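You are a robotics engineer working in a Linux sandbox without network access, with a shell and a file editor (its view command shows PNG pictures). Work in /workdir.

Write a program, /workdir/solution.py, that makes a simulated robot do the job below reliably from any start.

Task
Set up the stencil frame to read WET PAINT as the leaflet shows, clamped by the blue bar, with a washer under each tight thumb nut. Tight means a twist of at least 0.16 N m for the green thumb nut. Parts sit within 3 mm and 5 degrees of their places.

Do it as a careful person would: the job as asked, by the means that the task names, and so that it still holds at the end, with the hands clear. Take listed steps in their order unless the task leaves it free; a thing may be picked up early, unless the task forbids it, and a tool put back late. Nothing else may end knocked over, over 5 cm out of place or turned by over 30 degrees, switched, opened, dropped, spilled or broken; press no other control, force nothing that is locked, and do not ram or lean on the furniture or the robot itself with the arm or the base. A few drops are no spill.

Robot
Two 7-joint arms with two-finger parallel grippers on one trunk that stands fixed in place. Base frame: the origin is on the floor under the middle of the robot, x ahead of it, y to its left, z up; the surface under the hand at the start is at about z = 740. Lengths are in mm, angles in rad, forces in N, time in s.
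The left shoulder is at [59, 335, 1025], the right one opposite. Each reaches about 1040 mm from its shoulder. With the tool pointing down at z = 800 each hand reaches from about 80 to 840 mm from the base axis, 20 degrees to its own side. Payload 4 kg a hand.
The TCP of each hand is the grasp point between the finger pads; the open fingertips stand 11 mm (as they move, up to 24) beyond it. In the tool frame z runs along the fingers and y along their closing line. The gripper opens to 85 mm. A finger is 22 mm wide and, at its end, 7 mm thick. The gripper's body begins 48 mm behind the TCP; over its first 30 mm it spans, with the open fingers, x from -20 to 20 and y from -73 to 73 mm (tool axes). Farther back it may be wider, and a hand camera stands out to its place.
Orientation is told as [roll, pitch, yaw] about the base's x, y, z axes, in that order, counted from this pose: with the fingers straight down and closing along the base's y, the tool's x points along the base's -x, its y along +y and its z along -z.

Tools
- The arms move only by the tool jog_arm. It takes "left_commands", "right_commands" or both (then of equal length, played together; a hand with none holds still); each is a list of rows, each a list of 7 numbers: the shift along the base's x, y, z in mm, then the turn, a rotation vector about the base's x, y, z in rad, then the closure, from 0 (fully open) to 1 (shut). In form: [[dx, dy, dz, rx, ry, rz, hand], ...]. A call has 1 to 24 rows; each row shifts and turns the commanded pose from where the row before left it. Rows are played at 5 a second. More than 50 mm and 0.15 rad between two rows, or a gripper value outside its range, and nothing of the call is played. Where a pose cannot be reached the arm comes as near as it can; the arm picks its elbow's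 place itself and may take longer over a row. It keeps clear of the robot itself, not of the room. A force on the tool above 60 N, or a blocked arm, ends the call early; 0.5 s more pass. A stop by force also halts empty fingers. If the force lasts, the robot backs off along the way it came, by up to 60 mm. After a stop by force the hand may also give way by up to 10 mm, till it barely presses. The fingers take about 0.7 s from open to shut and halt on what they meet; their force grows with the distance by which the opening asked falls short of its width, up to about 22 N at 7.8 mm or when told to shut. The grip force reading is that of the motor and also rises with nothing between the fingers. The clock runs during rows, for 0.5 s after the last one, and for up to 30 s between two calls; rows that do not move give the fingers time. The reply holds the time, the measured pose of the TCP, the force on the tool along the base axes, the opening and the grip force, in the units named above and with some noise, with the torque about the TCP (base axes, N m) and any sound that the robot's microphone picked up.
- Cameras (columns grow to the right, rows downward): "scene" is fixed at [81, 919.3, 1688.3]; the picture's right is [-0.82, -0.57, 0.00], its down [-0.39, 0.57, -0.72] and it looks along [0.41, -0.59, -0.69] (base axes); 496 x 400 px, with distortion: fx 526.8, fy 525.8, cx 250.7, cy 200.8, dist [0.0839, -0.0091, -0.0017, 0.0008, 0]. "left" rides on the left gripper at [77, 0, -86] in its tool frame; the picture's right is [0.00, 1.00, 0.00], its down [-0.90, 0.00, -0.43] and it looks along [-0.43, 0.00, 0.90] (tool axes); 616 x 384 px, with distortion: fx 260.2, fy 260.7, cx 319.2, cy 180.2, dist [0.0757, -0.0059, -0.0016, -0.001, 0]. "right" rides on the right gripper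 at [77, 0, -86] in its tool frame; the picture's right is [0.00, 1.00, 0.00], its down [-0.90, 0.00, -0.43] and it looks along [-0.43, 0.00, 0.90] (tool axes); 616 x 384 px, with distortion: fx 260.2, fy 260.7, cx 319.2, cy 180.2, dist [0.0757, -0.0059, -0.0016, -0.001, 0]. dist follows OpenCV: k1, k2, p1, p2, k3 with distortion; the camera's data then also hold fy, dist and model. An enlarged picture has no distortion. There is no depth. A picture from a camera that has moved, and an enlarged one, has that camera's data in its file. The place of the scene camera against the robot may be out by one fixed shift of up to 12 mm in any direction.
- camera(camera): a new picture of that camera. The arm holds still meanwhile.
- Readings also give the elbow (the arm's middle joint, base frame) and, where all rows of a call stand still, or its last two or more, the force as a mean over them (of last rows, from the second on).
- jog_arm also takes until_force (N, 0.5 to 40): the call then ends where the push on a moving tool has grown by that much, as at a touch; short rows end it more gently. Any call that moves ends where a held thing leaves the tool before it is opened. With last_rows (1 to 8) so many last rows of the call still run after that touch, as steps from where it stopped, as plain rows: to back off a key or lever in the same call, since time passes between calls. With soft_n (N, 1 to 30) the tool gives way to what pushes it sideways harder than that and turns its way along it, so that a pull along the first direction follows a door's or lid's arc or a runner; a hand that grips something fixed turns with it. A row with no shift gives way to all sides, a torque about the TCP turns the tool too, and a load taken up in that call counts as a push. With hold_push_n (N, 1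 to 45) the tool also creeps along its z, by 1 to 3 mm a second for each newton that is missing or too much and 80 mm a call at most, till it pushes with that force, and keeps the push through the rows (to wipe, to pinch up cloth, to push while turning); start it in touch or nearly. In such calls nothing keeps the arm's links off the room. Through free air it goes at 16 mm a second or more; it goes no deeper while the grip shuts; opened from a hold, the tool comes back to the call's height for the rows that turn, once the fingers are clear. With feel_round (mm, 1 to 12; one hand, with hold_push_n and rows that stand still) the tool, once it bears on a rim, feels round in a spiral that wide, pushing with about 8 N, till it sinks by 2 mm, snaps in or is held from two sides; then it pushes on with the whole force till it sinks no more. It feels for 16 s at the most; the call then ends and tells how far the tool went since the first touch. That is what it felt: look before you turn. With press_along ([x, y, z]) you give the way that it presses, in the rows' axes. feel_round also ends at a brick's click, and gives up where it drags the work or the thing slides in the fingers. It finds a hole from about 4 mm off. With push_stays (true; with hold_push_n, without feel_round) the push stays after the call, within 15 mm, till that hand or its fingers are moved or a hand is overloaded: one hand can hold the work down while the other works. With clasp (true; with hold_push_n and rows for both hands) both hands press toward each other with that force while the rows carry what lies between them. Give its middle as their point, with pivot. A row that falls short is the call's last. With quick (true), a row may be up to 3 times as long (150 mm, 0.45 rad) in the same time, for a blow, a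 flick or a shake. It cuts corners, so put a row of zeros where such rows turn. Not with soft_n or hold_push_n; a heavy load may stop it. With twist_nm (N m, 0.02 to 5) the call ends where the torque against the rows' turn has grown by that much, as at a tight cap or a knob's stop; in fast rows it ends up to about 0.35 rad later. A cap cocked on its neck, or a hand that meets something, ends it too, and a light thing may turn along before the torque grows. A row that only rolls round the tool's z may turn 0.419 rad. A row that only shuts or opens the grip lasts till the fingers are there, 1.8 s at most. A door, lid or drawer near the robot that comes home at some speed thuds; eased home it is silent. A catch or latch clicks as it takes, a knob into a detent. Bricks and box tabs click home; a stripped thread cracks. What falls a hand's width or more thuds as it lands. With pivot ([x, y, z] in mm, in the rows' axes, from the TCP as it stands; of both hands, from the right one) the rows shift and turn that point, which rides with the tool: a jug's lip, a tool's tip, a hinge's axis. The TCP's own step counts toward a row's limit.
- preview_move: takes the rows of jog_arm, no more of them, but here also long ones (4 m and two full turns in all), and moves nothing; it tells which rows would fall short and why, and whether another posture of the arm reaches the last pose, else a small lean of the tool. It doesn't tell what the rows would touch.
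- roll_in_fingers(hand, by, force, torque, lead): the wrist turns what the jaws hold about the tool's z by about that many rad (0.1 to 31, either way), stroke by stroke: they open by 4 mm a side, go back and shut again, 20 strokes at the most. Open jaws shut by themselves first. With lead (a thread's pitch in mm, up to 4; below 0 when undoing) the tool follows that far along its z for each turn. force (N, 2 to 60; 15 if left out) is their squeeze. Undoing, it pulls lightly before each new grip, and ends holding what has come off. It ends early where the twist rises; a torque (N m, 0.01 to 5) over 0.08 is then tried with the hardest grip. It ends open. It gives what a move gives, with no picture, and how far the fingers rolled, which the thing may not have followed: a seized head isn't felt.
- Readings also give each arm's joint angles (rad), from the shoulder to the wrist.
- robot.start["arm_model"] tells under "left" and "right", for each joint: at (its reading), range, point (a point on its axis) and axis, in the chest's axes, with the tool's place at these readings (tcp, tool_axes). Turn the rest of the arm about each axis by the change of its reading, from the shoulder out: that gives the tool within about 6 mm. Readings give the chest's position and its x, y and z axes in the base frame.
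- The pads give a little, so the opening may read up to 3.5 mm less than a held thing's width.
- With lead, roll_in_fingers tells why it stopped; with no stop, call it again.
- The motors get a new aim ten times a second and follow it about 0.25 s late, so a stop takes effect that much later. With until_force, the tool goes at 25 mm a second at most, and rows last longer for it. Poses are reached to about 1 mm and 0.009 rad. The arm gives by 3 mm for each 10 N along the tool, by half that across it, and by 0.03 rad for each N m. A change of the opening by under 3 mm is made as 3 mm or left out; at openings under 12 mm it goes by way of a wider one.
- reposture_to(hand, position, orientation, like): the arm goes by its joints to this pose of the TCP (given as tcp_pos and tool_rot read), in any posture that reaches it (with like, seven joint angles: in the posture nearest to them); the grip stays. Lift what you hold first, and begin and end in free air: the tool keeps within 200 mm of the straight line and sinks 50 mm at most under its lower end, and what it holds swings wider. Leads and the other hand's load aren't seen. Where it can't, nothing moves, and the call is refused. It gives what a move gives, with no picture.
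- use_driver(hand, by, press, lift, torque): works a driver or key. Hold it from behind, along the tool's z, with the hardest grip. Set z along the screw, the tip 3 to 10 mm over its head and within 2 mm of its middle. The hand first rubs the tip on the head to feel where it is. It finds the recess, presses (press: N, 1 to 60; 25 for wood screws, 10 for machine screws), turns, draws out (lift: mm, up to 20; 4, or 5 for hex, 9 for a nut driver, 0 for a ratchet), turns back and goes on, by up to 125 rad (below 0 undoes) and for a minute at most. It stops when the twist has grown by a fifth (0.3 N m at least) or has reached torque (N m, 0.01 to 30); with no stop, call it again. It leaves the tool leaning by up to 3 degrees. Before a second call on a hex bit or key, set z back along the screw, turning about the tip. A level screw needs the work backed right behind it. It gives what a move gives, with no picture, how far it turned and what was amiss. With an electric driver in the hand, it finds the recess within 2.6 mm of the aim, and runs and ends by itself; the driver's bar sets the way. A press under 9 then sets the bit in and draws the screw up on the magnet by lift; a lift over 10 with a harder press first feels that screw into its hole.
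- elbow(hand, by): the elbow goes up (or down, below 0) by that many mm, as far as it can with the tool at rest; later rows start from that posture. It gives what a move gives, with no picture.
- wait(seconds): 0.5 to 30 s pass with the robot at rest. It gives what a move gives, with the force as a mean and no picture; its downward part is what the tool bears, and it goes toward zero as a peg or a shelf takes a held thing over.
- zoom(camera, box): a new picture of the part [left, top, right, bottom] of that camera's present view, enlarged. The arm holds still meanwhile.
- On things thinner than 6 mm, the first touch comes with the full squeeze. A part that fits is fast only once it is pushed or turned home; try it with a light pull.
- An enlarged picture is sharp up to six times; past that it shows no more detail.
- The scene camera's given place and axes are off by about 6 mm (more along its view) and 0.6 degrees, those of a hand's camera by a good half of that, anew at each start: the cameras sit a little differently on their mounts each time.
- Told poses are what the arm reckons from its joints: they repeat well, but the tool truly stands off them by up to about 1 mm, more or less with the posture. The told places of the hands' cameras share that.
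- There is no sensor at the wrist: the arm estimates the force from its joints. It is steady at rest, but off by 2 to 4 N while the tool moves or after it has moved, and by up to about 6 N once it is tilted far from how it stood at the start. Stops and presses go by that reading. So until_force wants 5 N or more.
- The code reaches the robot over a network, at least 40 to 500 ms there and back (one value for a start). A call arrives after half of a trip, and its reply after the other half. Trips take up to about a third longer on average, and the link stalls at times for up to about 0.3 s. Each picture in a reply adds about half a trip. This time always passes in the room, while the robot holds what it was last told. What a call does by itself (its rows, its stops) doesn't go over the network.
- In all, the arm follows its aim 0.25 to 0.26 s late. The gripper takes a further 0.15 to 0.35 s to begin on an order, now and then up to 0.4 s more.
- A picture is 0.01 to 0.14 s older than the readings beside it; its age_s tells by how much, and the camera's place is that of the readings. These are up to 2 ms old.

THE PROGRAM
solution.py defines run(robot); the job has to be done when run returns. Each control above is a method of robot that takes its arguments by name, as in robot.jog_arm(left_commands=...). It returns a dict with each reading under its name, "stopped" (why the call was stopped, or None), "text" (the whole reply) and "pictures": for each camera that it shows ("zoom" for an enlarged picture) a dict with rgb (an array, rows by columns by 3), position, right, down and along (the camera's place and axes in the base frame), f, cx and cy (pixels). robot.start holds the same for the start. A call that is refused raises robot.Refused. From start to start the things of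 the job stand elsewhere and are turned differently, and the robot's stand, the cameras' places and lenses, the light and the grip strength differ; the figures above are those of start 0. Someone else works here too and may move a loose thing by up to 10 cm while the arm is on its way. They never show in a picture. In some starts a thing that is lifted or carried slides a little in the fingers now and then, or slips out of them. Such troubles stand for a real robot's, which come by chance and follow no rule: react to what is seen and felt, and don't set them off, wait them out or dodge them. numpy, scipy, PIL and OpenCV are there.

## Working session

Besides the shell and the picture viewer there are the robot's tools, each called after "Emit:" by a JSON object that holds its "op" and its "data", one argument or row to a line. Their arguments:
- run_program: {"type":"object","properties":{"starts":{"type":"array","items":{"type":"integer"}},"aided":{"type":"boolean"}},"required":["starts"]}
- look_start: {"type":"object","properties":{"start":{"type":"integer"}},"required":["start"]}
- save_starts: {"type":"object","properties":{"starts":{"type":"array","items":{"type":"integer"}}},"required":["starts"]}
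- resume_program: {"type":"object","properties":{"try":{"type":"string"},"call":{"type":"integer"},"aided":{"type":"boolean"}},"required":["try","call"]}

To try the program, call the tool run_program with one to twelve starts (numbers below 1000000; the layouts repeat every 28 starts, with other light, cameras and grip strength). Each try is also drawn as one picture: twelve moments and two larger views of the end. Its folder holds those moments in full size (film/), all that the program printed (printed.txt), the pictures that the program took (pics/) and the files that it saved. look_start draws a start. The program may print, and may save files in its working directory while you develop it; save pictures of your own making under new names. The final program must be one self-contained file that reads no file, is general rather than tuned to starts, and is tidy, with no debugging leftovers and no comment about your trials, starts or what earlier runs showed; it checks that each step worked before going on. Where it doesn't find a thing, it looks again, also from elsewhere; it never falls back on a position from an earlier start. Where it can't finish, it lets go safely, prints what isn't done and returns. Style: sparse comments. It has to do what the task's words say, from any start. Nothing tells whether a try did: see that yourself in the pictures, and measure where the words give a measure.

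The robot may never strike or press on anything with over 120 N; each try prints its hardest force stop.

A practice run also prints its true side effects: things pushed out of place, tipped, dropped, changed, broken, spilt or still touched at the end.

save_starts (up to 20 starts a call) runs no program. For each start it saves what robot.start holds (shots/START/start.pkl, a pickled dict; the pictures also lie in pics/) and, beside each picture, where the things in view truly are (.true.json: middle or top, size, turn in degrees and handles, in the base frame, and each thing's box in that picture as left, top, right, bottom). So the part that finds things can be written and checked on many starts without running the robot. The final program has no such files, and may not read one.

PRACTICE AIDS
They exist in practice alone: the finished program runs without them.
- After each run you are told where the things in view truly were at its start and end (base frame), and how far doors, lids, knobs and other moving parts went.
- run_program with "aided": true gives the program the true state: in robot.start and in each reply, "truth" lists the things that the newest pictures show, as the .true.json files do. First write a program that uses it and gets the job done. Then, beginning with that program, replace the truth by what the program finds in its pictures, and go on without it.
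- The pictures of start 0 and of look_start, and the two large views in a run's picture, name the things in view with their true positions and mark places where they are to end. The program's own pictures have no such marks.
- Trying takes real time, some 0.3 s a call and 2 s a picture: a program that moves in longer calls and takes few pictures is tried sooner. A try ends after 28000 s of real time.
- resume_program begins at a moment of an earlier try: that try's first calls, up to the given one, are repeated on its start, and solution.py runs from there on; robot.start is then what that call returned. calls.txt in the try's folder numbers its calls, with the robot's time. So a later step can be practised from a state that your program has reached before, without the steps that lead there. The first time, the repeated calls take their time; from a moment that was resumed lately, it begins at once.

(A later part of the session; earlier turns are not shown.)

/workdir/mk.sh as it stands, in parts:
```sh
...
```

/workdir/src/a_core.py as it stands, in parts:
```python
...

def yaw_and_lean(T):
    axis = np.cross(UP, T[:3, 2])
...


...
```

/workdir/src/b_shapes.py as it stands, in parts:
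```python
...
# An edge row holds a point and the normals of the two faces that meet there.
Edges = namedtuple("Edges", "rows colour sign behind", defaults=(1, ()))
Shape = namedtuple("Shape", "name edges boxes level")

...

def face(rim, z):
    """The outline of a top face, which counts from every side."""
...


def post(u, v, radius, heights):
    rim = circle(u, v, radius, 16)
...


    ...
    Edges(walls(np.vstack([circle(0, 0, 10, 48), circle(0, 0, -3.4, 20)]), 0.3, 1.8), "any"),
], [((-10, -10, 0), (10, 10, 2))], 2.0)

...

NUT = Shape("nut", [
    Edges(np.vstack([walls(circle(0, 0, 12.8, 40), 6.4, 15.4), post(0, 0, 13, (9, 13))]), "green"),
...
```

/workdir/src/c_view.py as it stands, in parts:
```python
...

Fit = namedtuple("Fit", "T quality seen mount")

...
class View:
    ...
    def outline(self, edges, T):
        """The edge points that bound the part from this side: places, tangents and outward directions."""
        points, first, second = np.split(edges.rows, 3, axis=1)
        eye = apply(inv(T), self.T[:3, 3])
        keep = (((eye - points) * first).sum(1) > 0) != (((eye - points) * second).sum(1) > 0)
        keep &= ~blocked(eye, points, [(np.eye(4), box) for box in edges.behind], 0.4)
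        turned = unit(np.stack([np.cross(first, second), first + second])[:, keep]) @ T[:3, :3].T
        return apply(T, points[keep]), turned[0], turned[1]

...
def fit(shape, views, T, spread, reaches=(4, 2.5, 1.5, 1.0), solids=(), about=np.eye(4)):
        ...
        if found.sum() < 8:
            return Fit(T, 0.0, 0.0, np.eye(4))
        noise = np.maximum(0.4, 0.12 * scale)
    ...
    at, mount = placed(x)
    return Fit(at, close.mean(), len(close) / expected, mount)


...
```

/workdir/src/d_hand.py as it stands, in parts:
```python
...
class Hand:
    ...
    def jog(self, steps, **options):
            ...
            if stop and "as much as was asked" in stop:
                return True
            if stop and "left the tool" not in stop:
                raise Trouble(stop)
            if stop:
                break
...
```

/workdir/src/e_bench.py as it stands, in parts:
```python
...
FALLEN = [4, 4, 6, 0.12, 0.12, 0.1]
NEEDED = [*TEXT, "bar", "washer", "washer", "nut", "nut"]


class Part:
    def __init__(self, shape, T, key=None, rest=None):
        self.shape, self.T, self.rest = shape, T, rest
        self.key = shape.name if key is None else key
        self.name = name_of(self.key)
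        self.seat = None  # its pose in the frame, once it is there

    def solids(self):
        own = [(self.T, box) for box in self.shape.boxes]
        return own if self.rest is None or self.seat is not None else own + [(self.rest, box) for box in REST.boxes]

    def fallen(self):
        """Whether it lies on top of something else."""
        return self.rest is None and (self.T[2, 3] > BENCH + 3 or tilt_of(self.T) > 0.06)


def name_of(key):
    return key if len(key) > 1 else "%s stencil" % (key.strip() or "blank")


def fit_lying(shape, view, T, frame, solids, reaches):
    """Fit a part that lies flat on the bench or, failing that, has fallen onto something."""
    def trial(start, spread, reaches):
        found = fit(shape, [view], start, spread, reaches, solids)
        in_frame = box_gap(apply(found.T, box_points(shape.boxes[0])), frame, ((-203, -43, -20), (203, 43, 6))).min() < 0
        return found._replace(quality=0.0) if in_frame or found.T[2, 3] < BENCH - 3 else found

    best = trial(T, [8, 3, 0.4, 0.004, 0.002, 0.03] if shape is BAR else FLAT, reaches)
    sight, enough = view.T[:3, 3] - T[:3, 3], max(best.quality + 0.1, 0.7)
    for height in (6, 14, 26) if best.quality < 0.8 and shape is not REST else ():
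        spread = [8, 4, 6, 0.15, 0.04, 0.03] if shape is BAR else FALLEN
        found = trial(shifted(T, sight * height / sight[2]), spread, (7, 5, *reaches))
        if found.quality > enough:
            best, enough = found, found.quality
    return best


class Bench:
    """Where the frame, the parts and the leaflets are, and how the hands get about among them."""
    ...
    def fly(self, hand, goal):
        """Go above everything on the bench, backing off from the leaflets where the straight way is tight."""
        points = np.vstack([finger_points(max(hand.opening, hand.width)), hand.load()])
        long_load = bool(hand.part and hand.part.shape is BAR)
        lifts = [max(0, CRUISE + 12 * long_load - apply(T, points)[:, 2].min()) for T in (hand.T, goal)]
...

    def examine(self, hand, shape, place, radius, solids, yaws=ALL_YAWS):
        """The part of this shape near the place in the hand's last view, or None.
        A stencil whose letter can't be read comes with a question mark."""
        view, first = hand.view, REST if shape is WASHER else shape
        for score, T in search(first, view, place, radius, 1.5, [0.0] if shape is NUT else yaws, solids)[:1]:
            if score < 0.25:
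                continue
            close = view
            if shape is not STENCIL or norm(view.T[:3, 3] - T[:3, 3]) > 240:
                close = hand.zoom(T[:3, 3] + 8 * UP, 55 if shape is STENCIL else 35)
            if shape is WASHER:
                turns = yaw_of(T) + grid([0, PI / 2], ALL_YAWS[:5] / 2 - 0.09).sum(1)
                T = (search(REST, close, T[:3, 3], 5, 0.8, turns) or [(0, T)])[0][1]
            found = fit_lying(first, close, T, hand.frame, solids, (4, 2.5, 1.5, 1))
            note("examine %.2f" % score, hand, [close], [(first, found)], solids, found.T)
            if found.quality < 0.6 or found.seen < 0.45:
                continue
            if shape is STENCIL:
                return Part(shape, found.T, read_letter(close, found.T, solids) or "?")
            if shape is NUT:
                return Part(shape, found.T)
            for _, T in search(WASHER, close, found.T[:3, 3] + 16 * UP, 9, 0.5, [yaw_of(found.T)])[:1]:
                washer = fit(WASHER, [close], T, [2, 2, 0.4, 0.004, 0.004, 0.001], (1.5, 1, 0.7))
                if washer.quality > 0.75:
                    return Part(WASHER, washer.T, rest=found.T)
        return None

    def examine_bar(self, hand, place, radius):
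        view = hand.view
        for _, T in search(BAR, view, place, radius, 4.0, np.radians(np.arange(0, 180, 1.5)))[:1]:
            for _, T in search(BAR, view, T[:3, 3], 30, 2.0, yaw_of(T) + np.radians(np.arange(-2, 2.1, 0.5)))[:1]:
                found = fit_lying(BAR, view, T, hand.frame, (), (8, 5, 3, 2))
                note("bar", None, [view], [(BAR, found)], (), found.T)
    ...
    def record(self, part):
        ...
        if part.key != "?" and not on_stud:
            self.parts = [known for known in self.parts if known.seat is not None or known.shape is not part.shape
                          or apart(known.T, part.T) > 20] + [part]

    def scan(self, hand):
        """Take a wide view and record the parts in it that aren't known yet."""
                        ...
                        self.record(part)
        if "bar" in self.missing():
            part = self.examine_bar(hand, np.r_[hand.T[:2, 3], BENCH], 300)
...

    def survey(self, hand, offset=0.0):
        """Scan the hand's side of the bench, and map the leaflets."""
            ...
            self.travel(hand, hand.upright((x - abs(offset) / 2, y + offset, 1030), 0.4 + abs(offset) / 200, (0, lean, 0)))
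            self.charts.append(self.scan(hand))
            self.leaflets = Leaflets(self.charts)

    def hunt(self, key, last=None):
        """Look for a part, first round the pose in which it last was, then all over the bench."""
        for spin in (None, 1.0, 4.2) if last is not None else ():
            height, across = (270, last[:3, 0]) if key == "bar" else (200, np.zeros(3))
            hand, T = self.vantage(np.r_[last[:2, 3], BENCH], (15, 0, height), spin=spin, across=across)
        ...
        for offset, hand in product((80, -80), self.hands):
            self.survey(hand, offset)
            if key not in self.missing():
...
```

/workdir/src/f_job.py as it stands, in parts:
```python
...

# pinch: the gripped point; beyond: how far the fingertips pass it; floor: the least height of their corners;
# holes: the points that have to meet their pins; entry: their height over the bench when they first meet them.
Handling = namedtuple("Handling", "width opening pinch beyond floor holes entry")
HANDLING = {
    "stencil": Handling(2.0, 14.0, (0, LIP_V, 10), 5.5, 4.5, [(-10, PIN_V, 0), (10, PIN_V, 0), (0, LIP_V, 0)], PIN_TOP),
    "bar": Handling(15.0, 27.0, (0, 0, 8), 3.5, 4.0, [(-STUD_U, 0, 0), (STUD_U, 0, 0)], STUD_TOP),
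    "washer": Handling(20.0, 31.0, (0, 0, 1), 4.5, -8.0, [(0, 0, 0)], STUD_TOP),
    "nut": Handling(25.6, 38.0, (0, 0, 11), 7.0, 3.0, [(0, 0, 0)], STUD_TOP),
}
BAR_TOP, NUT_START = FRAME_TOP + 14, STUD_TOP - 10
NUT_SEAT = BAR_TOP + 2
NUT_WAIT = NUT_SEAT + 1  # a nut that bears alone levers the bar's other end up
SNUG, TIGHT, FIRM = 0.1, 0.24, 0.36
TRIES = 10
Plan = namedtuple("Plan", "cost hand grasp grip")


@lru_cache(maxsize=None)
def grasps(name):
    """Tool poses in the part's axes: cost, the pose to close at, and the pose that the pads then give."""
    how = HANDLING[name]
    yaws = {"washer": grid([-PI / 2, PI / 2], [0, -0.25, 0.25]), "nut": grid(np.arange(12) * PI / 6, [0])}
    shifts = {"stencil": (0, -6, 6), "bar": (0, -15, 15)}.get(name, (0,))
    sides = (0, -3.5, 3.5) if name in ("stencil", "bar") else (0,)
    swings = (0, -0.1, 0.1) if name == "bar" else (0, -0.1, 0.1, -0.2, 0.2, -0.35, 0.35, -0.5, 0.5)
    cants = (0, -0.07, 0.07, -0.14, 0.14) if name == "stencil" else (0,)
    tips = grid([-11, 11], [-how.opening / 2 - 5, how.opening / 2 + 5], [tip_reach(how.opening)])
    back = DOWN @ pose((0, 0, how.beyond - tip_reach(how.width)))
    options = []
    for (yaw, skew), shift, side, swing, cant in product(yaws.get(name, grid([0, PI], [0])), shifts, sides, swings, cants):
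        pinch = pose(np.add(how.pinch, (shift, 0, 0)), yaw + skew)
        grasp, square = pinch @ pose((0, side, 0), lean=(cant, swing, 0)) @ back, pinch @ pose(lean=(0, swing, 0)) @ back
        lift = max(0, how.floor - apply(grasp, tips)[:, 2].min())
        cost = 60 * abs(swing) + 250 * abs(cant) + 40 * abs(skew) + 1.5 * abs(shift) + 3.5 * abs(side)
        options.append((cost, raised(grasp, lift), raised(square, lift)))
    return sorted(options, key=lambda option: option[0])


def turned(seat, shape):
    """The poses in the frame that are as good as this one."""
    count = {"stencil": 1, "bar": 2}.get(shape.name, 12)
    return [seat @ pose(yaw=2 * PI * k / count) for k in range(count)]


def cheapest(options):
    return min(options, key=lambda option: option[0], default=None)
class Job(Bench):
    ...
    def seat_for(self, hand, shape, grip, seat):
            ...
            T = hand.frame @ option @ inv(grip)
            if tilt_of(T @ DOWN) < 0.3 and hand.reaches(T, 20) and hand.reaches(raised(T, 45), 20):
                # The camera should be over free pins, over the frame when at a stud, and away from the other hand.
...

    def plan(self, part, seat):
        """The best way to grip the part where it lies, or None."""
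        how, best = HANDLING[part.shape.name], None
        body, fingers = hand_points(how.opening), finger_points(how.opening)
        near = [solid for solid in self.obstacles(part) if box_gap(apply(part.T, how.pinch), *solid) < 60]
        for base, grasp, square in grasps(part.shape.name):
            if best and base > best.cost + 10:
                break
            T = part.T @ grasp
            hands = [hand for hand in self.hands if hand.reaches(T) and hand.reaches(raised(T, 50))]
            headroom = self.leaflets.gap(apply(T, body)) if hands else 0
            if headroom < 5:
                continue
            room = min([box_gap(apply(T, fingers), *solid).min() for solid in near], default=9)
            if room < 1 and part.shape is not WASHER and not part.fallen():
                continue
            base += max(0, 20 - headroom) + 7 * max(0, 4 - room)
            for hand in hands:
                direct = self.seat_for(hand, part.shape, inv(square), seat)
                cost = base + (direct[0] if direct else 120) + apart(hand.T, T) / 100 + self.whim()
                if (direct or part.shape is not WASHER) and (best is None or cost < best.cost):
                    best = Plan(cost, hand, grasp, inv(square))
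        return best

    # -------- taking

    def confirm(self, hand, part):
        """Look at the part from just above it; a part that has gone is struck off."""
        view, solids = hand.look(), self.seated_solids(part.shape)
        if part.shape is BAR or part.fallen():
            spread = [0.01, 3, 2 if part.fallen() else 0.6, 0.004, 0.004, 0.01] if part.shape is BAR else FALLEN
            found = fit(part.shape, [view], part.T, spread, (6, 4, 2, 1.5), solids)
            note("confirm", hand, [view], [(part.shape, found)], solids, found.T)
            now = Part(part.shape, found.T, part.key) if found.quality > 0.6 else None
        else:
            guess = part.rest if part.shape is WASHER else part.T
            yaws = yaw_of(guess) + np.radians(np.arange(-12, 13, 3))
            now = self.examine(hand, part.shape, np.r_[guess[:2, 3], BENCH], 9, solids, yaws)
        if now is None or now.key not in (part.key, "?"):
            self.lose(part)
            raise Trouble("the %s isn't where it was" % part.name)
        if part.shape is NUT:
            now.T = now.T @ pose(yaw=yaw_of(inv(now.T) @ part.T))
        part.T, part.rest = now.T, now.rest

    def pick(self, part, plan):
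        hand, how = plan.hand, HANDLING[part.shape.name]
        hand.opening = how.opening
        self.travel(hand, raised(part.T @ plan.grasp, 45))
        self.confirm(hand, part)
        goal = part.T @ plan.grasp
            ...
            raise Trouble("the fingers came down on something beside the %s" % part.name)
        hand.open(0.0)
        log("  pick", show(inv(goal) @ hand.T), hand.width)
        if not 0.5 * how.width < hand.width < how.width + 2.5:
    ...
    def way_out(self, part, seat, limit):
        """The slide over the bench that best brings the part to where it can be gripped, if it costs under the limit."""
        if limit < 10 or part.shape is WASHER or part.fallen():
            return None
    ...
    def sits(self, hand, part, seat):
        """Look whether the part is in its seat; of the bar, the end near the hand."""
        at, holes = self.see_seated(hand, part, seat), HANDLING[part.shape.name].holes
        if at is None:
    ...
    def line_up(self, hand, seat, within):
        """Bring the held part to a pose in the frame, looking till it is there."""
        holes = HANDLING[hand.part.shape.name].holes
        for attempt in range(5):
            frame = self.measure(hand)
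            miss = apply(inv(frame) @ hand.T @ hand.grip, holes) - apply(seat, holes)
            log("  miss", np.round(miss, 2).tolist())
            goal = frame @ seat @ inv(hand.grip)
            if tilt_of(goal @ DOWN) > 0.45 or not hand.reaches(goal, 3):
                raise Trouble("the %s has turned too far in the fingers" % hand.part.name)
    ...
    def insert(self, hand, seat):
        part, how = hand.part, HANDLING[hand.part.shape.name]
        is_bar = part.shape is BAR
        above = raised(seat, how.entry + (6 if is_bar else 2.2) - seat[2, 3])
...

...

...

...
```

```bash
cd /workdir && rm -rf src_bak4 && cp -r src src_bak4 && python - <<'E'
from ed import *
sub("b", '''Edges = namedtuple("Edges", "rows colour sign behind", defaults=(1, ()))''',
 '''Edges = namedtuple("Edges", "rows colour sign behind lie", defaults=(1, (), np.eye(4)))''')
between("b", "def face(rim, z):", "def post(", '''def face(rim, z, facing=1):
    """The outline of a face, all of which counts when the face shows."""
    rows = brim(rim, z, facing)
    rows[:, 6:] = 0.01 * rows[:, 6:] - facing * UP
    return rows


''')
between("b", 'NUT = Shape("nut"', "PALM =", '''DISC, COLLAR = ((-13, -13, 6.4), (13, 13, 16)), ((-5, -5, 0), (5, 5, 6.4))
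NUT = Shape("nut", [
    Edges(np.vstack([walls(circle(0, 0, 12.8, 40), 6.4, 15.4), post(0, 0, 13, (9, 13))]), "green", 1, [COLLAR]),
    Edges(np.vstack([brim(circle(0, 0, 7.1, 32), 0, -1), post(0, 0, 7.2, (2, 4))]), "green", 1, [DISC]),
    Edges(np.vstack([face(circle(0, 0, -3.1, 16), 16), face(circle(0, 0, -3.1, 16), 0, -1)]), "light"),
    Edges(face(circle(0, 0, 7.1, 24), 0, -1), "any"),
], [((-13, -13, 0), (13, 13, 16))], 16.0)


def tipped_nut(name, tilt, middle, top):
    lie = pose((0, 0, middle), lean=(0, tilt, 0)) @ pose((0, 0, -11))
    return Shape(name, [edges._replace(lie=lie) for edges in NUT.edges], [((-13, -13, 0), (13, 13, top))], middle)


NUTS = [NUT, tipped_nut("nut on its side", 0.84, 12.7, 25), tipped_nut("nut on its side", PI / 2, 13, 26),
        tipped_nut("nut on its top", PI, 5, 16)]

''')
between("c", "        points, first, second = np.split", "        keep &= ~blocked", '''        points, first, second = np.split(edges.rows, 3, axis=1)
        T = T @ edges.lie
        eye = apply(inv(T), self.T[:3, 3])
        one, other = ((unit(eye - points) * normal).sum(1) for normal in (first, second))
        keep = np.where((first * second).sum(1) < -0.9, one > 0.25, (one > 0) != (other > 0))
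''')
E
cat > t8.py <<'E'
from off import *
import re, sys
FLAT = [3, 3, 0.4, 0.004, 0.004, 0.08]
def states(view, place):
    out = []
    for k, shape in enumerate(NUTS):
        yaws = np.radians(np.arange(0, 360, 15)) if k in (1, 2) else [0.0]
        r = search(shape, view, place, 9, 1.0, yaws)[:1]
        if r:
            f = fit(shape, [view], r[0][1], FLAT, (4, 2.5, 1.5, 1))
            out.append((r[0][0], f))
        else: out.append((0, Fit(np.eye(4), 0, 0, None)))
    return out
if __name__ == "__main__":
    ims = []
    for run in ("034_start8", "034_start9", "034_start10", "034_start0", "033_start2", "033_start4", "033_start7", "029_start5"):
        for m in re.finditer(r"#(\d+) (examine \S+|confirm) . nut", open("runs/%s/printed.txt" % run).read()):
            n = int(m.group(1)); views, items, solids = note_data(run, n)
            res = states(views[0], np.r_[items[0][1][:2, 3], BENCH])
            print(run, n, m.group(2)[:4], " | ".join("%.2f q%.2f s%.2f z%.1f" % (s, f.quality, f.seen, f.T[2, 3] - BENCH) for s, f in res))
            if run == "034_start8" and n in (183, 188, 217, 218): 
                k = int(np.argmax([f.quality for s, f in res])); ims.append(arrows(views[0], NUTS[k], res[k][1].T, k=3, box=(220, 110, 400, 280)))
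    cv2.imwrite("/tmp/a.png", np.hstack(ims)[..., ::-1])
E
python t8.py
```

```text
034_start8 12 exam 0.97 q1.00 s1.00 z0.7 | 0.68 q0.67 s1.00 z0.1 | 0.66 q0.53 s1.00 z-0.1 | 0.60 q0.55 s1.00 z0.5
034_start8 19 exam 0.97 q0.95 s1.00 z0.3 | 0.70 q0.65 s1.00 z-0.3 | 0.71 q0.63 s1.00 z0.3 | 0.65 q0.63 s1.00 z0.4
034_start8 174 exam 0.96 q1.00 s1.00 z1.0 | 0.68 q0.65 s1.00 z0.1 | 0.67 q0.59 s1.00 z-0.3 | 0.63 q0.62 s1.00 z1.7
034_start8 183 exam 0.97 q1.00 s1.00 z0.8 | 0.67 q0.70 s1.00 z-0.2 | 0.64 q0.54 s1.00 z-0.1 | 0.70 q0.70 s1.00 z1.6
034_start8 188 exam 0.86 q0.77 s1.00 z-0.3 | 0.74 q0.82 s1.00 z-0.5 | 0.64 q0.54 s1.00 z-0.3 | 0.95 q1.00 s1.00 z0.5
034_start8 189 conf 0.87 q0.77 s1.00 z-0.2 | 0.68 q0.80 s1.00 z-0.3 | 0.59 q0.64 s1.00 z-0.5 | 0.92 q0.98 s1.00 z0.3
034_start8 198 exam 0.96 q0.78 s1.00 z-0.1 | 0.67 q0.51 s1.00 z-0.4 | 0.55 q0.57 s1.00 z-0.1 | 0.94 q0.99 s1.00 z0.4
034_start8 199 conf 0.85 q0.75 s1.00 z-0.2 | 0.65 q0.80 s1.00 z-0.4 | 0.61 q0.57 s1.00 z-0.1 | 0.91 q0.92 s1.00 z0.0
034_start8 212 exam 0.96 q0.80 s1.00 z-0.2 | 0.67 q0.48 s1.00 z-0.3 | 0.54 q0.55 s1.00 z-0.1 | 0.94 q0.98 s1.00 z0.4
034_start8 213 conf 0.81 q0.73 s1.00 z-0.1 | 0.72 q0.72 s1.00 z-0.3 | 0.64 q0.59 s1.00 z0.2 | 0.89 q0.88 s1.00 z0.1
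034_start8 214 conf 0.70 q0.68 s1.00 z-0.5 | 0.63 q0.63 s1.00 z-0.6 | 0.63 q0.60 s1.00 z-0.4 | 0.92 q0.88 s1.00 z-0.6
034_start8 217 exam 0.95 q0.80 s1.00 z-0.2 | 0.68 q0.52 s1.00 z-0.3 | 0.56 q0.58 s1.00 z-0.3 | 0.94 q1.00 s1.00 z0.5
034_start8 218 exam 0.75 q0.75 s1.00 z-1.3 | 0.70 q0.57 s1.00 z-0.9 | 0.66 q0.56 s1.00 z-0.5 | 0.93 q0.94 s1.00 z0.6
034_start9 12 exam 0.96 q1.00 s1.00 z0.6 | 0.67 q0.63 s1.00 z0.0 | 0.50 q0.41 s1.00 z0.1 | 0.70 q0.56 s1.00 z0.5
034_start9 17 exam 0.96 q0.95 s1.00 z0.2 | 0.60 q0.53 s1.00 z-0.2 | 0.65 q0.50 s1.00 z-0.1 | 0.60 q0.48 s1.00 z0.4
034_start9 167 exam 0.96 q1.00 s1.00 z1.2 | 0.67 q0.73 s1.00 z0.0 | 0.65 q0.61 s1.00 z-0.0 | 0.66 q0.56 s1.00 z1.9
034_start9 176 exam 0.96 q0.98 s1.00 z1.0 | 0.66 q0.73 s1.00 z0.1 | 0.63 q0.55 s1.00 z-0.1 | 0.64 q0.58 s1.00 z1.7
034_start10 12 exam 0.97 q1.00 s1.00 z0.6 | 0.67 q0.65 s1.00 z0.2 | 0.57 q0.49 s1.00 z-0.1 | 0.68 q0.55 s1.00 z0.5
034_start10 16 exam 0.95 q0.88 s1.00 z0.4 | 0.66 q0.55 s1.00 z-0.3 | 0.68 q0.68 s1.00 z-0.1 | 0.58 q0.54 s1.00 z0.4
034_start10 165 exam 0.96 q1.00 s1.00 z1.1 | 0.67 q0.68 s1.00 z-0.1 | 0.63 q0.54 s1.00 z-0.1 | 0.61 q0.55 s1.00 z1.8
034_start10 174 exam 0.96 q1.00 s1.00 z1.4 | 0.69 q0.65 s1.00 z-0.1 | 0.63 q0.61 s1.00 z0.0 | 0.65 q0.56 s1.00 z1.9
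034_start0 10 exam 0.97 q1.00 s1.00 z0.6 | 0.68 q0.68 s1.00 z0.1 | 0.64 q0.52 s1.00 z0.2 | 0.60 q0.52 s1.00 z0.5
034_start0 14 exam 0.95 q0.95 s1.00 z0.4 | 0.66 q0.42 s1.00 z-0.1 | 0.70 q0.62 s1.00 z-0.1 | 0.59 q0.56 s1.00 z0.4
034_start0 172 exam 0.96 q1.00 s1.00 z1.1 | 0.67 q0.63 s1.00 z-0.4 | 0.65 q0.56 s1.00 z-0.1 | 0.60 q0.57 s1.00 z1.7
034_start0 181 exam 0.96 q0.95 s1.00 z1.0 | 0.68 q0.68 s1.00 z-0.4 | 0.64 q0.52 s1.00 z-0.2 | 0.66 q0.50 s1.00 z1.2
033_start2 11 exam 0.97 q0.98 s1.00 z0.6 | 0.68 q0.60 s1.00 z0.2 | 0.64 q0.54 s1.00 z-0.0 | 0.62 q0.57 s1.00 z0.5
033_start2 15 exam 0.64 q0.85 s0.67 z0.2 | 0.42 q0.47 s0.60 z-0.1 | 0.53 q0.59 s0.84 z-0.2 | 0.38 q0.54 s0.68 z0.1
033_start2 174 exam 0.97 q1.00 s1.00 z1.3 | 0.69 q0.62 s1.00 z-0.0 | 0.66 q0.58 s1.00 z0.1 | 0.63 q0.65 s1.00 z1.8
033_start2 197 exam 0.96 q1.00 s1.00 z1.1 | 0.66 q0.65 s1.00 z-0.3 | 0.65 q0.61 s1.00 z-0.3 | 0.70 q0.61 s1.00 z1.7
033_start4 12 exam 0.97 q1.00 s1.00 z0.6 | 0.69 q0.60 s1.00 z0.1 | 0.64 q0.52 s1.00 z0.2 | 0.58 q0.55 s1.00 z0.5
033_start4 16 exam 0.97 q0.98 s1.00 z0.5 | 0.70 q0.72 s1.00 z0.1 | 0.67 q0.57 s1.00 z0.2 | 0.63 q0.56 s1.00 z0.3
033_start4 166 exam 0.97 q1.00 s1.00 z1.3 | 0.69 q0.75 s1.00 z0.0 | 0.64 q0.57 s1.00 z0.1 | 0.60 q0.62 s1.00 z1.6
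033_start4 175 exam 0.97 q1.00 s1.00 z1.0 | 0.67 q0.63 s1.00 z-0.1 | 0.63 q0.57 s1.00 z-0.2 | 0.66 q0.56 s1.00 z1.6
033_start7 11 exam 0.97 q1.00 s1.00 z0.6 | 0.69 q0.68 s1.00 z0.1 | 0.55 q0.46 s1.00 z0.1 | 0.73 q0.58 s1.00 z0.6
033_start7 17 exam 0.97 q0.88 s1.00 z0.4 | 0.69 q0.70 s1.00 z-0.3 | 0.72 q0.62 s1.00 z0.1 | 0.63 q0.63 s1.00 z0.5
033_start7 179 exam 0.96 q1.00 s1.00 z1.2 | 0.68 q0.62 s1.00 z-0.3 | 0.64 q0.57 s1.00 z0.1 | 0.63 q0.61 s1.00 z1.9
033_start7 190 exam 0.96 q1.00 s1.00 z1.0 | 0.68 q0.70 s1.00 z0.0 | 0.64 q0.59 s1.00 z-0.2 | 0.63 q0.61 s1.00 z1.7
029_start5 11 exam 0.97 q1.00 s1.00 z0.6 | 0.67 q0.72 s1.00 z0.3 | 0.63 q0.53 s1.00 z-0.1 | 0.64 q0.58 s1.00 z0.6
029_start5 18 exam 0.96 q0.87 s1.00 z0.6 | 0.71 q0.68 s1.00 z-0.1 | 0.68 q0.56 s1.00 z0.2 | 0.63 q0.59 s1.00 z0.7
029_start5 331 exam 0.97 q1.00 s1.00 z1.0 | 0.69 q0.72 s1.00 z0.1 | 0.65 q0.59 s1.00 z-0.1 | 0.60 q0.65 s1.00 z1.6
029_start5 342 exam 0.96 q1.00 s1.00 z1.2 | 0.67 q0.70 s1.00 z0.1 | 0.62 q0.61 s1.00 z-0.2 | 0.64 q0.60 s1.00 z1.9
```

View /tmp/a.png

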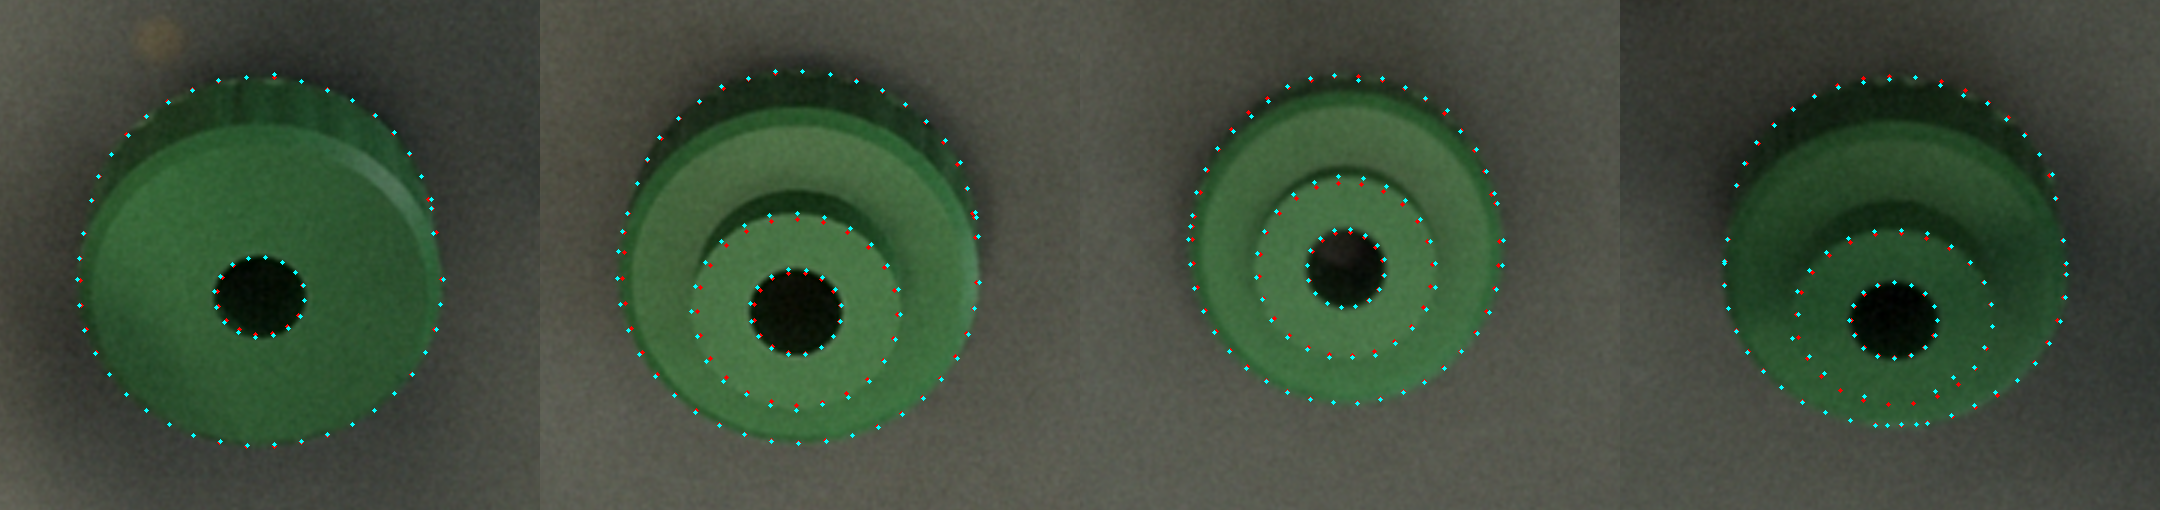

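```bash
cd /workdir && python - <<'E'
from ed import *
sub("b", 'Shape = namedtuple("Shape", "name edges boxes level")', 'Shape = namedtuple("Shape", "name edges boxes level round", defaults=(False,))')
sub("b", "], [((-10, -10, 0), (10, 10, 2))], 2.0)", "], [((-10, -10, 0), (10, 10, 2))], 2.0, True)")
sub("b", "], [((-13, -13, 0), (13, 13, 16))], 16.0)", "], [((-13, -13, 0), (13, 13, 16))], 16.0, True)")
sub("b", "brim(circle(0, 0, 7.1, 32), 0, -1), post(0, 0, 7.2, (2, 4))", "brim(circle(0, 0, 7.4, 32), 0, -1), post(0, 0, 7.4, (2, 4))")
sub("b", "face(circle(0, 0, 7.1, 24), 0, -1)", "face(circle(0, 0, 7.4, 24), 0, -1)")
sub("b", "[((-13, -13, 0), (13, 13, top))], middle)", "[((-13, -13, 0), (13, 13, top))], middle, tilt == PI)")
sub("c", 'Fit = namedtuple("Fit", "T quality seen mount")', 'Fit = namedtuple("Fit", "shape T quality seen mount")')
sub("c", "return Fit(T, 0.0, 0.0, np.eye(4))", "return Fit(shape, T, 0.0, 0.0, np.eye(4))")
sub("c", "return Fit(at, close.mean()", "return Fit(shape, at, close.mean()")

between("e", "FLAT = [3, 3", "class Bench:", '''NEEDED = [*TEXT, "bar", "washer", "washer", "nut", "nut"]


class Part:
    def __init__(self, shape, T, key=None, rest=None):
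        self.shape, self.T, self.rest = shape, T, rest
        self.key = shape.name.split()[0] if key is None else key
        self.name = name_of(self.key)
        self.kind = "bare washer" if shape is WASHER and rest is None else shape.name
        self.tipped = self.key == "nut" and shape is not NUT
        self.seat = None  # its pose in the frame, once it is there

    def solids(self):
        own = [(self.T, box) for box in self.shape.boxes]
        return own if self.rest is None or self.seat is not None else own + [(self.rest, box) for box in REST.boxes]

    def fallen(self):
        """Whether it lies on top of something else."""
        return self.rest is None and (self.T[2, 3] > BENCH + 3 or tilt_of(self.T) > 0.06)


def name_of(key):
    return key if len(key) > 1 else "%s stencil" % (key.strip() or "blank")


def freedom(shape, fallen):
    """The spread of a fit for a loose part."""
    if shape is BAR:
        return [8, 4, 6, 0.05, 0.04, 0.03] if fallen else [8, 3, 0.4, 0.004, 0.002, 0.03]
    return [*([4, 4, 6, 0.12, 0.12] if fallen else [3, 3, 0.4, 0.004, 0.004]), 0.001 if shape.round else 0.08]


def fit_lying(starts, view, frame, solids, reaches):
    """The best fit among shapes that lie flat on the bench or, failing that, have fallen onto something."""
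    def trial(shape, T, height):
        sight = view.T[:3, 3] - T[:3, 3]
        found = fit(shape, [view], shifted(T, sight * height / sight[2]), freedom(shape, height),
                    (7, 5, *reaches) if height else reaches, solids)
        in_frame = box_gap(apply(found.T, box_points(shape.boxes[0])), frame, ((-203, -43, -20), (203, 43, 6))).min() < 0
        return found._replace(quality=0.0) if in_frame or found.T[2, 3] < BENCH - 3 else found

    flat = max((trial(*start, 0) for start in starts), key=lambda found: found.quality)
    if flat.quality >= 0.8 or flat.shape is REST:
        return flat
    fallen = max((trial(*start, height) for start, height in product(starts, (6, 14, 26))),
                 key=lambda found: found.quality - tilt_of(found.T) / 2)
    return fallen if fallen.quality > max(flat.quality + 0.1, 0.7) else flat


''')
between("e", "    def examine(self", "    def examine_bar(", '''    def examine(self, hand, shape, place, radius, solids, yaws=ALL_YAWS):
        """The part of this shape near the place in the hand's last view, or None. A nut may lie in any way,
        a rest stands for the washer on it, and a stencil whose letter can't be read comes with a question mark."""
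        def best_of(shape, view, place, radius, step, yaws):
            options = search(shape, view, place, radius, step, [0.0] if shape.round else yaws, solids)
            return [(shape, T) for score, T in options[:1] if score > 0.25]

        view, starts = hand.view, best_of(shape, hand.view, place, radius, 1.5, yaws)
        if not starts:
            return None
        place, yaw = starts[0][1][:3, 3], yaw_of(starts[0][1])
        if shape is not STENCIL or norm(view.T[:3, 3] - place) > 240:
            view = hand.zoom(place + 8 * UP, 55 if shape is STENCIL else 35)
        if shape is REST:
            starts = best_of(REST, view, place, 5, 0.8, yaw + grid([0, PI / 2], ALL_YAWS[:5] / 2 - 0.09).sum(1)) or starts
        elif shape is NUT:
            starts = [start for each in NUTS for start in best_of(each, view, place, 14, 1.0, ALL_YAWS[::3])] or starts
        found = fit_lying(starts, view, hand.frame, solids, (4, 2.5, 1.5, 1))
        note("examine", hand, [view], [(found.shape, found)], solids, found.T)
        if found.quality < (0.75 if shape is WASHER else 0.6) or found.seen < 0.45:
            return None
        if shape is STENCIL:
            return Part(shape, found.T, read_letter(view, found.T, solids) or "?")
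        for _, T in search(WASHER, view, found.T[:3, 3] + 16 * UP, 9, 0.5, [yaw_of(found.T)])[:shape is REST]:
            washer = fit(WASHER, [view], T, [2, 2, 0.4, 0.004, 0.004, 0.001], (1.5, 1, 0.7))
            if washer.quality > 0.75:
                return Part(WASHER, washer.T, rest=found.T)
        return Part(found.shape, found.T)

''')
sub("e", "found = fit_lying(BAR, view, T, hand.frame, (), (8, 5, 3, 2))", "found = fit_lying([(BAR, T)], view, hand.frame, (), (8, 5, 3, 2))")
sub("e", "known.seat is not None or known.shape is not part.shape\n", "known.seat is not None or known.key != part.key\n")
between("e", "    def scan(self", "        if \"bar\" in self.missing():", '''    def scan(self, hand, sought=None):
        """Take a wide view and record the parts in it that aren't known yet."""
        chart = Chart(hand.look(), hand.frame)
        for shape, colour, size in ((STENCIL, "yellow", 36), (REST, "wood", 28), (NUT, "green", 24)):
            for place in chart.patches(colour, size, self.solids()):
                if (norm(place - hand.frame[:3, 3]) < 560
                        and not any(box_gap(place + 2 * UP, *solid) < 5 for solid in self.solids())):
                    part = self.examine(hand, shape, place, 30, self.seated_solids(shape))
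                    if part:
                        self.record(part)
        if sought == "washer":
            round_ones = [part.solids()[0] for part in self.parts if part.key in ("washer", "nut")]
            for _, T in search(WASHER, hand.view, np.r_[hand.T[:2, 3], BENCH], 260, 1.5, [0.0], round_ones):
                part = sought in self.missing() and self.examine(hand, WASHER, T[:3, 3], 3, round_ones)
                if part:
                    self.record(part)
''')
sub("e", "def survey(self, hand, offset=0.0):", "def survey(self, hand, offset=0.0, sought=None):")
sub("e", "self.charts.append(self.scan(hand))", "self.charts.append(self.scan(hand, sought))")
sub("e", "            self.scan(hand)\n", "            self.scan(hand, key)\n")
sub("e", "self.survey(hand, offset)", "self.survey(hand, offset, key)")
sub("e", '''then all over the bench."""
''', '''then all over the bench."""
        self.parts = [part for part in self.parts if part.shape is not REST]
''')
sub("e", '''        points = np.vstack([finger_points(max(hand.opening, hand.width)), hand.load()])
''', '''        if min(lean_of(hand.T), lean_of(goal)) > 0.7 and abs(hand.angles(goal)[2] - hand.angles(hand.T)[2]) > 1.2:
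            self.fly(hand, tool(hand.T[:3, 3] + 70 * UP, yaw_of(hand.T @ DOWN)))
        points = np.vstack([finger_points(max(hand.opening, hand.width)), hand.load()])
''')
sub("a", "def yaw_and_lean(T):", '''def lean_of(tool_pose):
    return tilt_of(tool_pose @ DOWN)


def yaw_and_lean(T):''')

between("f", "# pinch: the gripped point;", "BAR_TOP, NUT_START", '''# pinch: the gripped point; beyond: how far the fingertips pass it; floor: the least height of their corners;
# swings: the tool's leans about the closing line, the best first. The fingertips ride up over a washer on a bare
# top, so that is taken with the corners of a steeply leaning hand.
Handling = namedtuple("Handling", "width opening pinch beyond floor yaws swings")
SWINGS, LOW_SWING, HIGH_SWING = (0, -0.1, 0.1, -0.2, 0.2, -0.35, 0.35, -0.5, 0.5), -0.62, 1.0
HANDLING = {
    "stencil": Handling(2.0, 14.0, (0, LIP_V, 10), 5.5, 4.5, (0, PI), SWINGS),
    "bar": Handling(15.0, 27.0, (0, 0, 8), 3.5, 4.0, (0, PI), SWINGS[:3]),
    "washer": Handling(20.0, 31.0, (0, 0, 1), 4.5, -8.0, (-PI / 2, PI / 2), SWINGS),
    "bare washer": Handling(19.0, 27.0, (0, 0, 0), 9.4, 1.0, ALL_YAWS[::3], (HIGH_SWING,)),
    "nut": Handling(25.6, 38.0, (0, 0, 11), 7.0, 3.0, ALL_YAWS[::6], SWINGS),
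    "nut on its side": Handling(25.6, 38.0, (0, 0, 13), 7.0, 3.0, (0, PI), (HIGH_SWING, 0.75, 0.5, 0.25, 0, -0.25)),
    "nut on its top": Handling(25.6, 38.0, (0, 0, 5), 10.5, 2.5, ALL_YAWS[::3], (HIGH_SWING, 0.85)),
}
# The points that have to meet their pins, and their height over the bench when they first meet them.
HOLES = {"stencil": [(-10, PIN_V, 0), (10, PIN_V, 0), (0, LIP_V, 0)], "bar": [(-STUD_U, 0, 0), (STUD_U, 0, 0)],
         "washer": [(0, 0, 0)], "nut": [(0, 0, 0)]}
''')
between("f", "@lru_cache", "def turned(", '''@lru_cache(maxsize=None)
def grasps(kind):
    """Tool poses in the part's axes: cost, the pose to close at, and the pose that the pads then give."""
    how = HANDLING[kind]
    skews = (0, -0.25, 0.25) if kind == "washer" else (0,)
    shifts = {"stencil": (0, -6, 6), "bar": (0, -15, 15)}.get(kind, (0,))
    sides = (0, -3.5, 3.5) if kind in ("stencil", "bar") else (0,)
    cants = (0, -0.07, 0.07, -0.14, 0.14) if kind == "stencil" else (0,)
    tips = grid([-11, 11], [-how.opening / 2 - 5, how.opening / 2 + 5], [tip_reach(how.opening)])
    back = DOWN @ pose((0, 0, how.beyond - tip_reach(how.width)))
    options = []
    for yaw, skew, shift, side, swing, cant in product(how.yaws, skews, shifts, sides, how.swings, cants):
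        pinch = pose(np.add(how.pinch, (shift, 0, 0)), yaw + skew)
        grasp, square = pinch @ pose((0, side, 0), lean=(cant, swing, 0)) @ back, pinch @ pose(lean=(0, swing, 0)) @ back
        lift = max(0, how.floor - apply(grasp, tips)[:, 2].min())
        cost = 60 * abs(swing - how.swings[0]) + 250 * abs(cant) + 40 * abs(skew) + 1.5 * abs(shift) + 3.5 * abs(side)
        options.append((cost, raised(grasp, lift), raised(square, lift)))
    return sorted(options, key=lambda option: option[0])


def righted(shape, grip):
    """The least tilt to which a tipped nut can be swung above the bench, and the tool's pose for it."""
    swung = [tool((0, 0, 0), lean=(0, swing, 0)) for swing in np.linspace(LOW_SWING, HIGH_SWING, 19)]
    return cheapest([(tilt_of(T @ grip @ shape.edges[0].lie), T) for T in swung])


''')
sub("f", "if tilt_of(T @ DOWN) < 0.3 and hand.reaches(T, 20) and hand.reaches(raised(T, 45), 20):",
 "if (lean_of(T) < lean_limit(shape) and hand.reaches(T, 20) and hand.reaches(raised(T, 45), 20)\n                    and self.leaflets.gap(apply(T, hand_points(0))) > 5):")
sub("f", "def cheapest(options):", '''def lean_limit(shape):
    return HIGH_SWING + 0.15 if shape is WASHER else 0.3


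def cheapest(options):''')
between("f", "    def plan(self", "    # -------- taking", '''    def plan(self, part, seat):
        """The best way to grip the part where it lies, or None."""
        how, best = HANDLING[part.kind], None
        body, fingers = hand_points(how.opening), finger_points(how.opening)
        points, span = (np.vstack([fingers, body]), 160) if how.swings[0] else (fingers, 60)
        near = [solid for solid in self.obstacles(part) if box_gap(apply(part.T, how.pinch), *solid) < span]
        for base, grasp, square in grasps(part.kind):
            if best and base > best.cost + 10:
                break
            T = part.T @ grasp
            hands = [hand for hand in self.hands if hand.reaches(T) and hand.reaches(raised(T, 50))]
            headroom = self.leaflets.gap(apply(T, body)) if hands else 0
            if headroom < 5:
                continue
            room = min([box_gap(apply(T, points), *solid).min() for solid in near], default=9)
            if room < 1 and part.rest is None and not part.fallen():
                continue
            base += max(0, 20 - headroom) + 7 * max(0, 4 - room)
            for hand in hands:
                onward = (50 * righted(part.shape, inv(square))[0],) if part.tipped else self.seat_for(hand, part.shape, inv(square), seat)
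                cost = base + (onward[0] if onward else 120) + apart(hand.T, T) / 100 + self.whim()
                cost += 8 * abs(how.swings[0] * np.cos(hand.angles(T)[2]))  # a steep lean suits the arm best sideways
                if (onward or part.rest is None) and (best is None or cost < best.cost):
                    best = Plan(cost, hand, grasp, inv(square))
        return best

''')
between("f", "        view, solids = hand.look(), self.seated_solids(part.shape)", "        hand.opening = how.opening\n        self.travel", '''        view, solids = hand.look(), self.seated_solids(part.shape)
        if part.shape is BAR or part.fallen():
            spread = np.array(freedom(part.shape, part.fallen()))
            if part.shape is BAR:  # only its middle shows
                spread[[0, 3, 4]] = 0.004
            found = fit(part.shape, [view], part.T, spread, (6, 4, 2, 1.5), solids)
            note("confirm", hand, [view], [(part.shape, found)], solids, found.T)
            now = Part(part.shape, found.T, part.key) if found.quality > 0.6 else None
        else:
            shape, guess = (NUT if part.tipped else part.shape, part.T) if part.rest is None else (REST, part.rest)
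            yaws = yaw_of(guess) + np.radians(np.arange(-12, 13, 3))
            now = self.examine(hand, shape, np.r_[guess[:2, 3], BENCH], 14 if part.tipped else 9, solids, yaws)
        if now is None or now.key not in (part.key, "?") or now.kind != part.kind or untwist(inv(now.T) @ part.T)[5] ** 2 > 0.1:
            self.lose(part)
            if now:
                self.record(now)
            raise Trouble("the %s isn't as it was" % part.name)
        part.shape, part.T, part.rest = now.shape, now.T, now.rest

    def pick(self, part, plan):
        hand, how = plan.hand, HANDLING[part.kind]
''')
sub("f", '''        hand.open(0.0)
''', '''        if part.kind == "bare washer":
            hand.jog([np.r_[0, 0, -1.0, 0, 0, 0]] * 8, until_force=6)
        hand.open(0.0)
''')
sub("f", "if limit < 10 or part.shape is WASHER or part.fallen():", "if limit < 10 or part.rest is not None or part.fallen():")
sub("f", "self.see_seated(hand, part, seat), HANDLING[part.shape.name].holes", "self.see_seated(hand, part, seat), HOLES[part.shape.name]")
sub("f", "holes = HANDLING[hand.part.shape.name].holes", "holes = HOLES[hand.part.shape.name]")
sub("f", "if tilt_of(goal @ DOWN) > 0.45 or not", "if lean_of(goal) > lean_limit(hand.part.shape) + 0.15 or not")
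sub("f", "part, how = hand.part, HANDLING[hand.part.shape.name]\n        is_bar", "part, holes = hand.part, HOLES[hand.part.shape.name]\n        is_bar")
sub("f", "above = raised(seat, how.entry + (6 if is_bar else 2.2) - seat[2, 3])", "above = raised(seat, (PIN_TOP if part.shape is STENCIL else STUD_TOP) + (6 if is_bar else 2.2) - seat[2, 3])")
sub("f", "hand.grip, how.holes) - apply(seat, how.holes)", "hand.grip, holes) - apply(seat, holes)")
sub("f", "# The points that have to meet their pins, and their height over the bench when they first meet them.\n", "# The points that have to meet their pins.\n")
between("f", "    def set_down(self", "    # -------- the nuts", '''    def set_down(self, hand):
        """Lay the held part on a free place: a washer on its rest, a tipped nut as upright as can be."""
        part = hand.part
        place = self.free_spot(part) if part.rest is None else raised(part.rest, 16)
        level, points = inv(hand.grip), np.vstack([finger_points(hand.width), hand.load(), hand_points(hand.width)])
        if part.tipped:
            level = righted(part.shape, hand.grip)[1]
            level = shifted(level, -np.r_[apply(level @ hand.grip, (0, 0, 0))[:2], apply(level, points)[:, 2].min() + 6])

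        def cost(T):
            room = min(box_gap(apply(T, points), *solid).min() for solid in self.obstacles(part))
            roll = hand.angles(T)[2]
            return (100 * (not hand.reaches(raised(T, 50))) + 50 * (part.rest is None and min(room, self.headroom(hand, T)) < 5)
                    + abs(roll - hand.roll) / 4 + lean_of(T) * abs(np.cos(roll)) + 2 * abs(T[1, 1]) * (part.shape is STENCIL))

        count = 2 if part.shape is BAR or part.rest is not None else 16
        goal = min((place @ pose(yaw=2 * PI * k / count) @ level for k in range(count)), key=cost)
        log("SET", part.kind, show(goal @ DOWN), cost(goal))
        self.travel(hand, raised(goal, 16))
        hand.move(raised(goal, -1), step=5, until_force=7)
        self.lose(part)
        hand.open(HANDLING[part.kind].opening)
        hand.rise(40)

''')
sub("f", "option = hand and hand.part.key == key and self.seat_for", "option = hand and hand.part.key == key and not hand.part.tipped and self.seat_for")
sub("f", '''                return True
            if by < 0.5:''', '''                return True
            if stop and "nothing" in stop:
                raise Trouble("the nut isn't between the fingers")
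            if by < 0.5:''')
E
sh mk.sh; grep -n "FALLEN\|FLAT\|TRIES" src/*.py
```

```text
src/f_job.py:25:TRIES = 10
src/f_job.py:546:        for attempt in range(TRIES):
```

```bash
cd /workdir && python - <<'E'
from ed import *
sub("e", '''        self.key = shape.name.split()[0] if key is None else key
''', '''        self.family = shape.name.split()[0]
        self.key = self.family if key is None else key
''')
sub("e", "known.seat is not None or known.key != part.key\n", "known.seat is not None or known.family != part.family\n")
sub("e", '''        for _, T in search(WASHER, view, found.T[:3, 3] + 16 * UP, 9, 0.5, [yaw_of(found.T)])[:shape is REST]:
''', '''        on_top = search(WASHER, view, found.T[:3, 3] + 16 * UP, 9, 0.5, [yaw_of(found.T)]) if shape is REST else []
        for _, T in on_top[:1]:
''')
sub("f", "untwist(inv(now.T) @ part.T)[5] ** 2 > 0.1", "abs(yaw_of(inv(now.T) @ part.T)) > 0.3")
sub("f", '''            spread = np.array(freedom(part.shape, part.fallen()))
            if part.shape is BAR:  # only its middle shows
                spread[[0, 3, 4]] = 0.004
''', '''            spread = freedom(part.shape, True)
            if part.shape is BAR:  # only its middle shows
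                spread = [0.01, 3, 2 if part.fallen() else 0.6, 0.004, 0.004, 0.01]
''')
E
sh mk.sh; head -5 runs/034_start9/calls.txt | cut -c1-250; wc -l runs/034_start*/calls.txt; for s in 0 8 9 10; do grep -n -m1 "0.635" runs/034_start$s/calls.txt | cut -c1-200; done; grep -n "roll_in" runs/034_start9/calls.txt | head -3
```

```text
1 5.5 s jog_arm
2 8.2 s jog_arm
3 10.1 s jog_arm
4 10.5 s camera
5 13.7 s jog_arm
  558 runs/034_start0/calls.txt
  521 runs/034_start10/calls.txt
  744 runs/034_start8/calls.txt
  526 runs/034_start9/calls.txt
 2349 total
434:434 676.0 s roll_in_fingers
436:436 749.8 s roll_in_fingers
437:437 771.5 s roll_in_fingers
```

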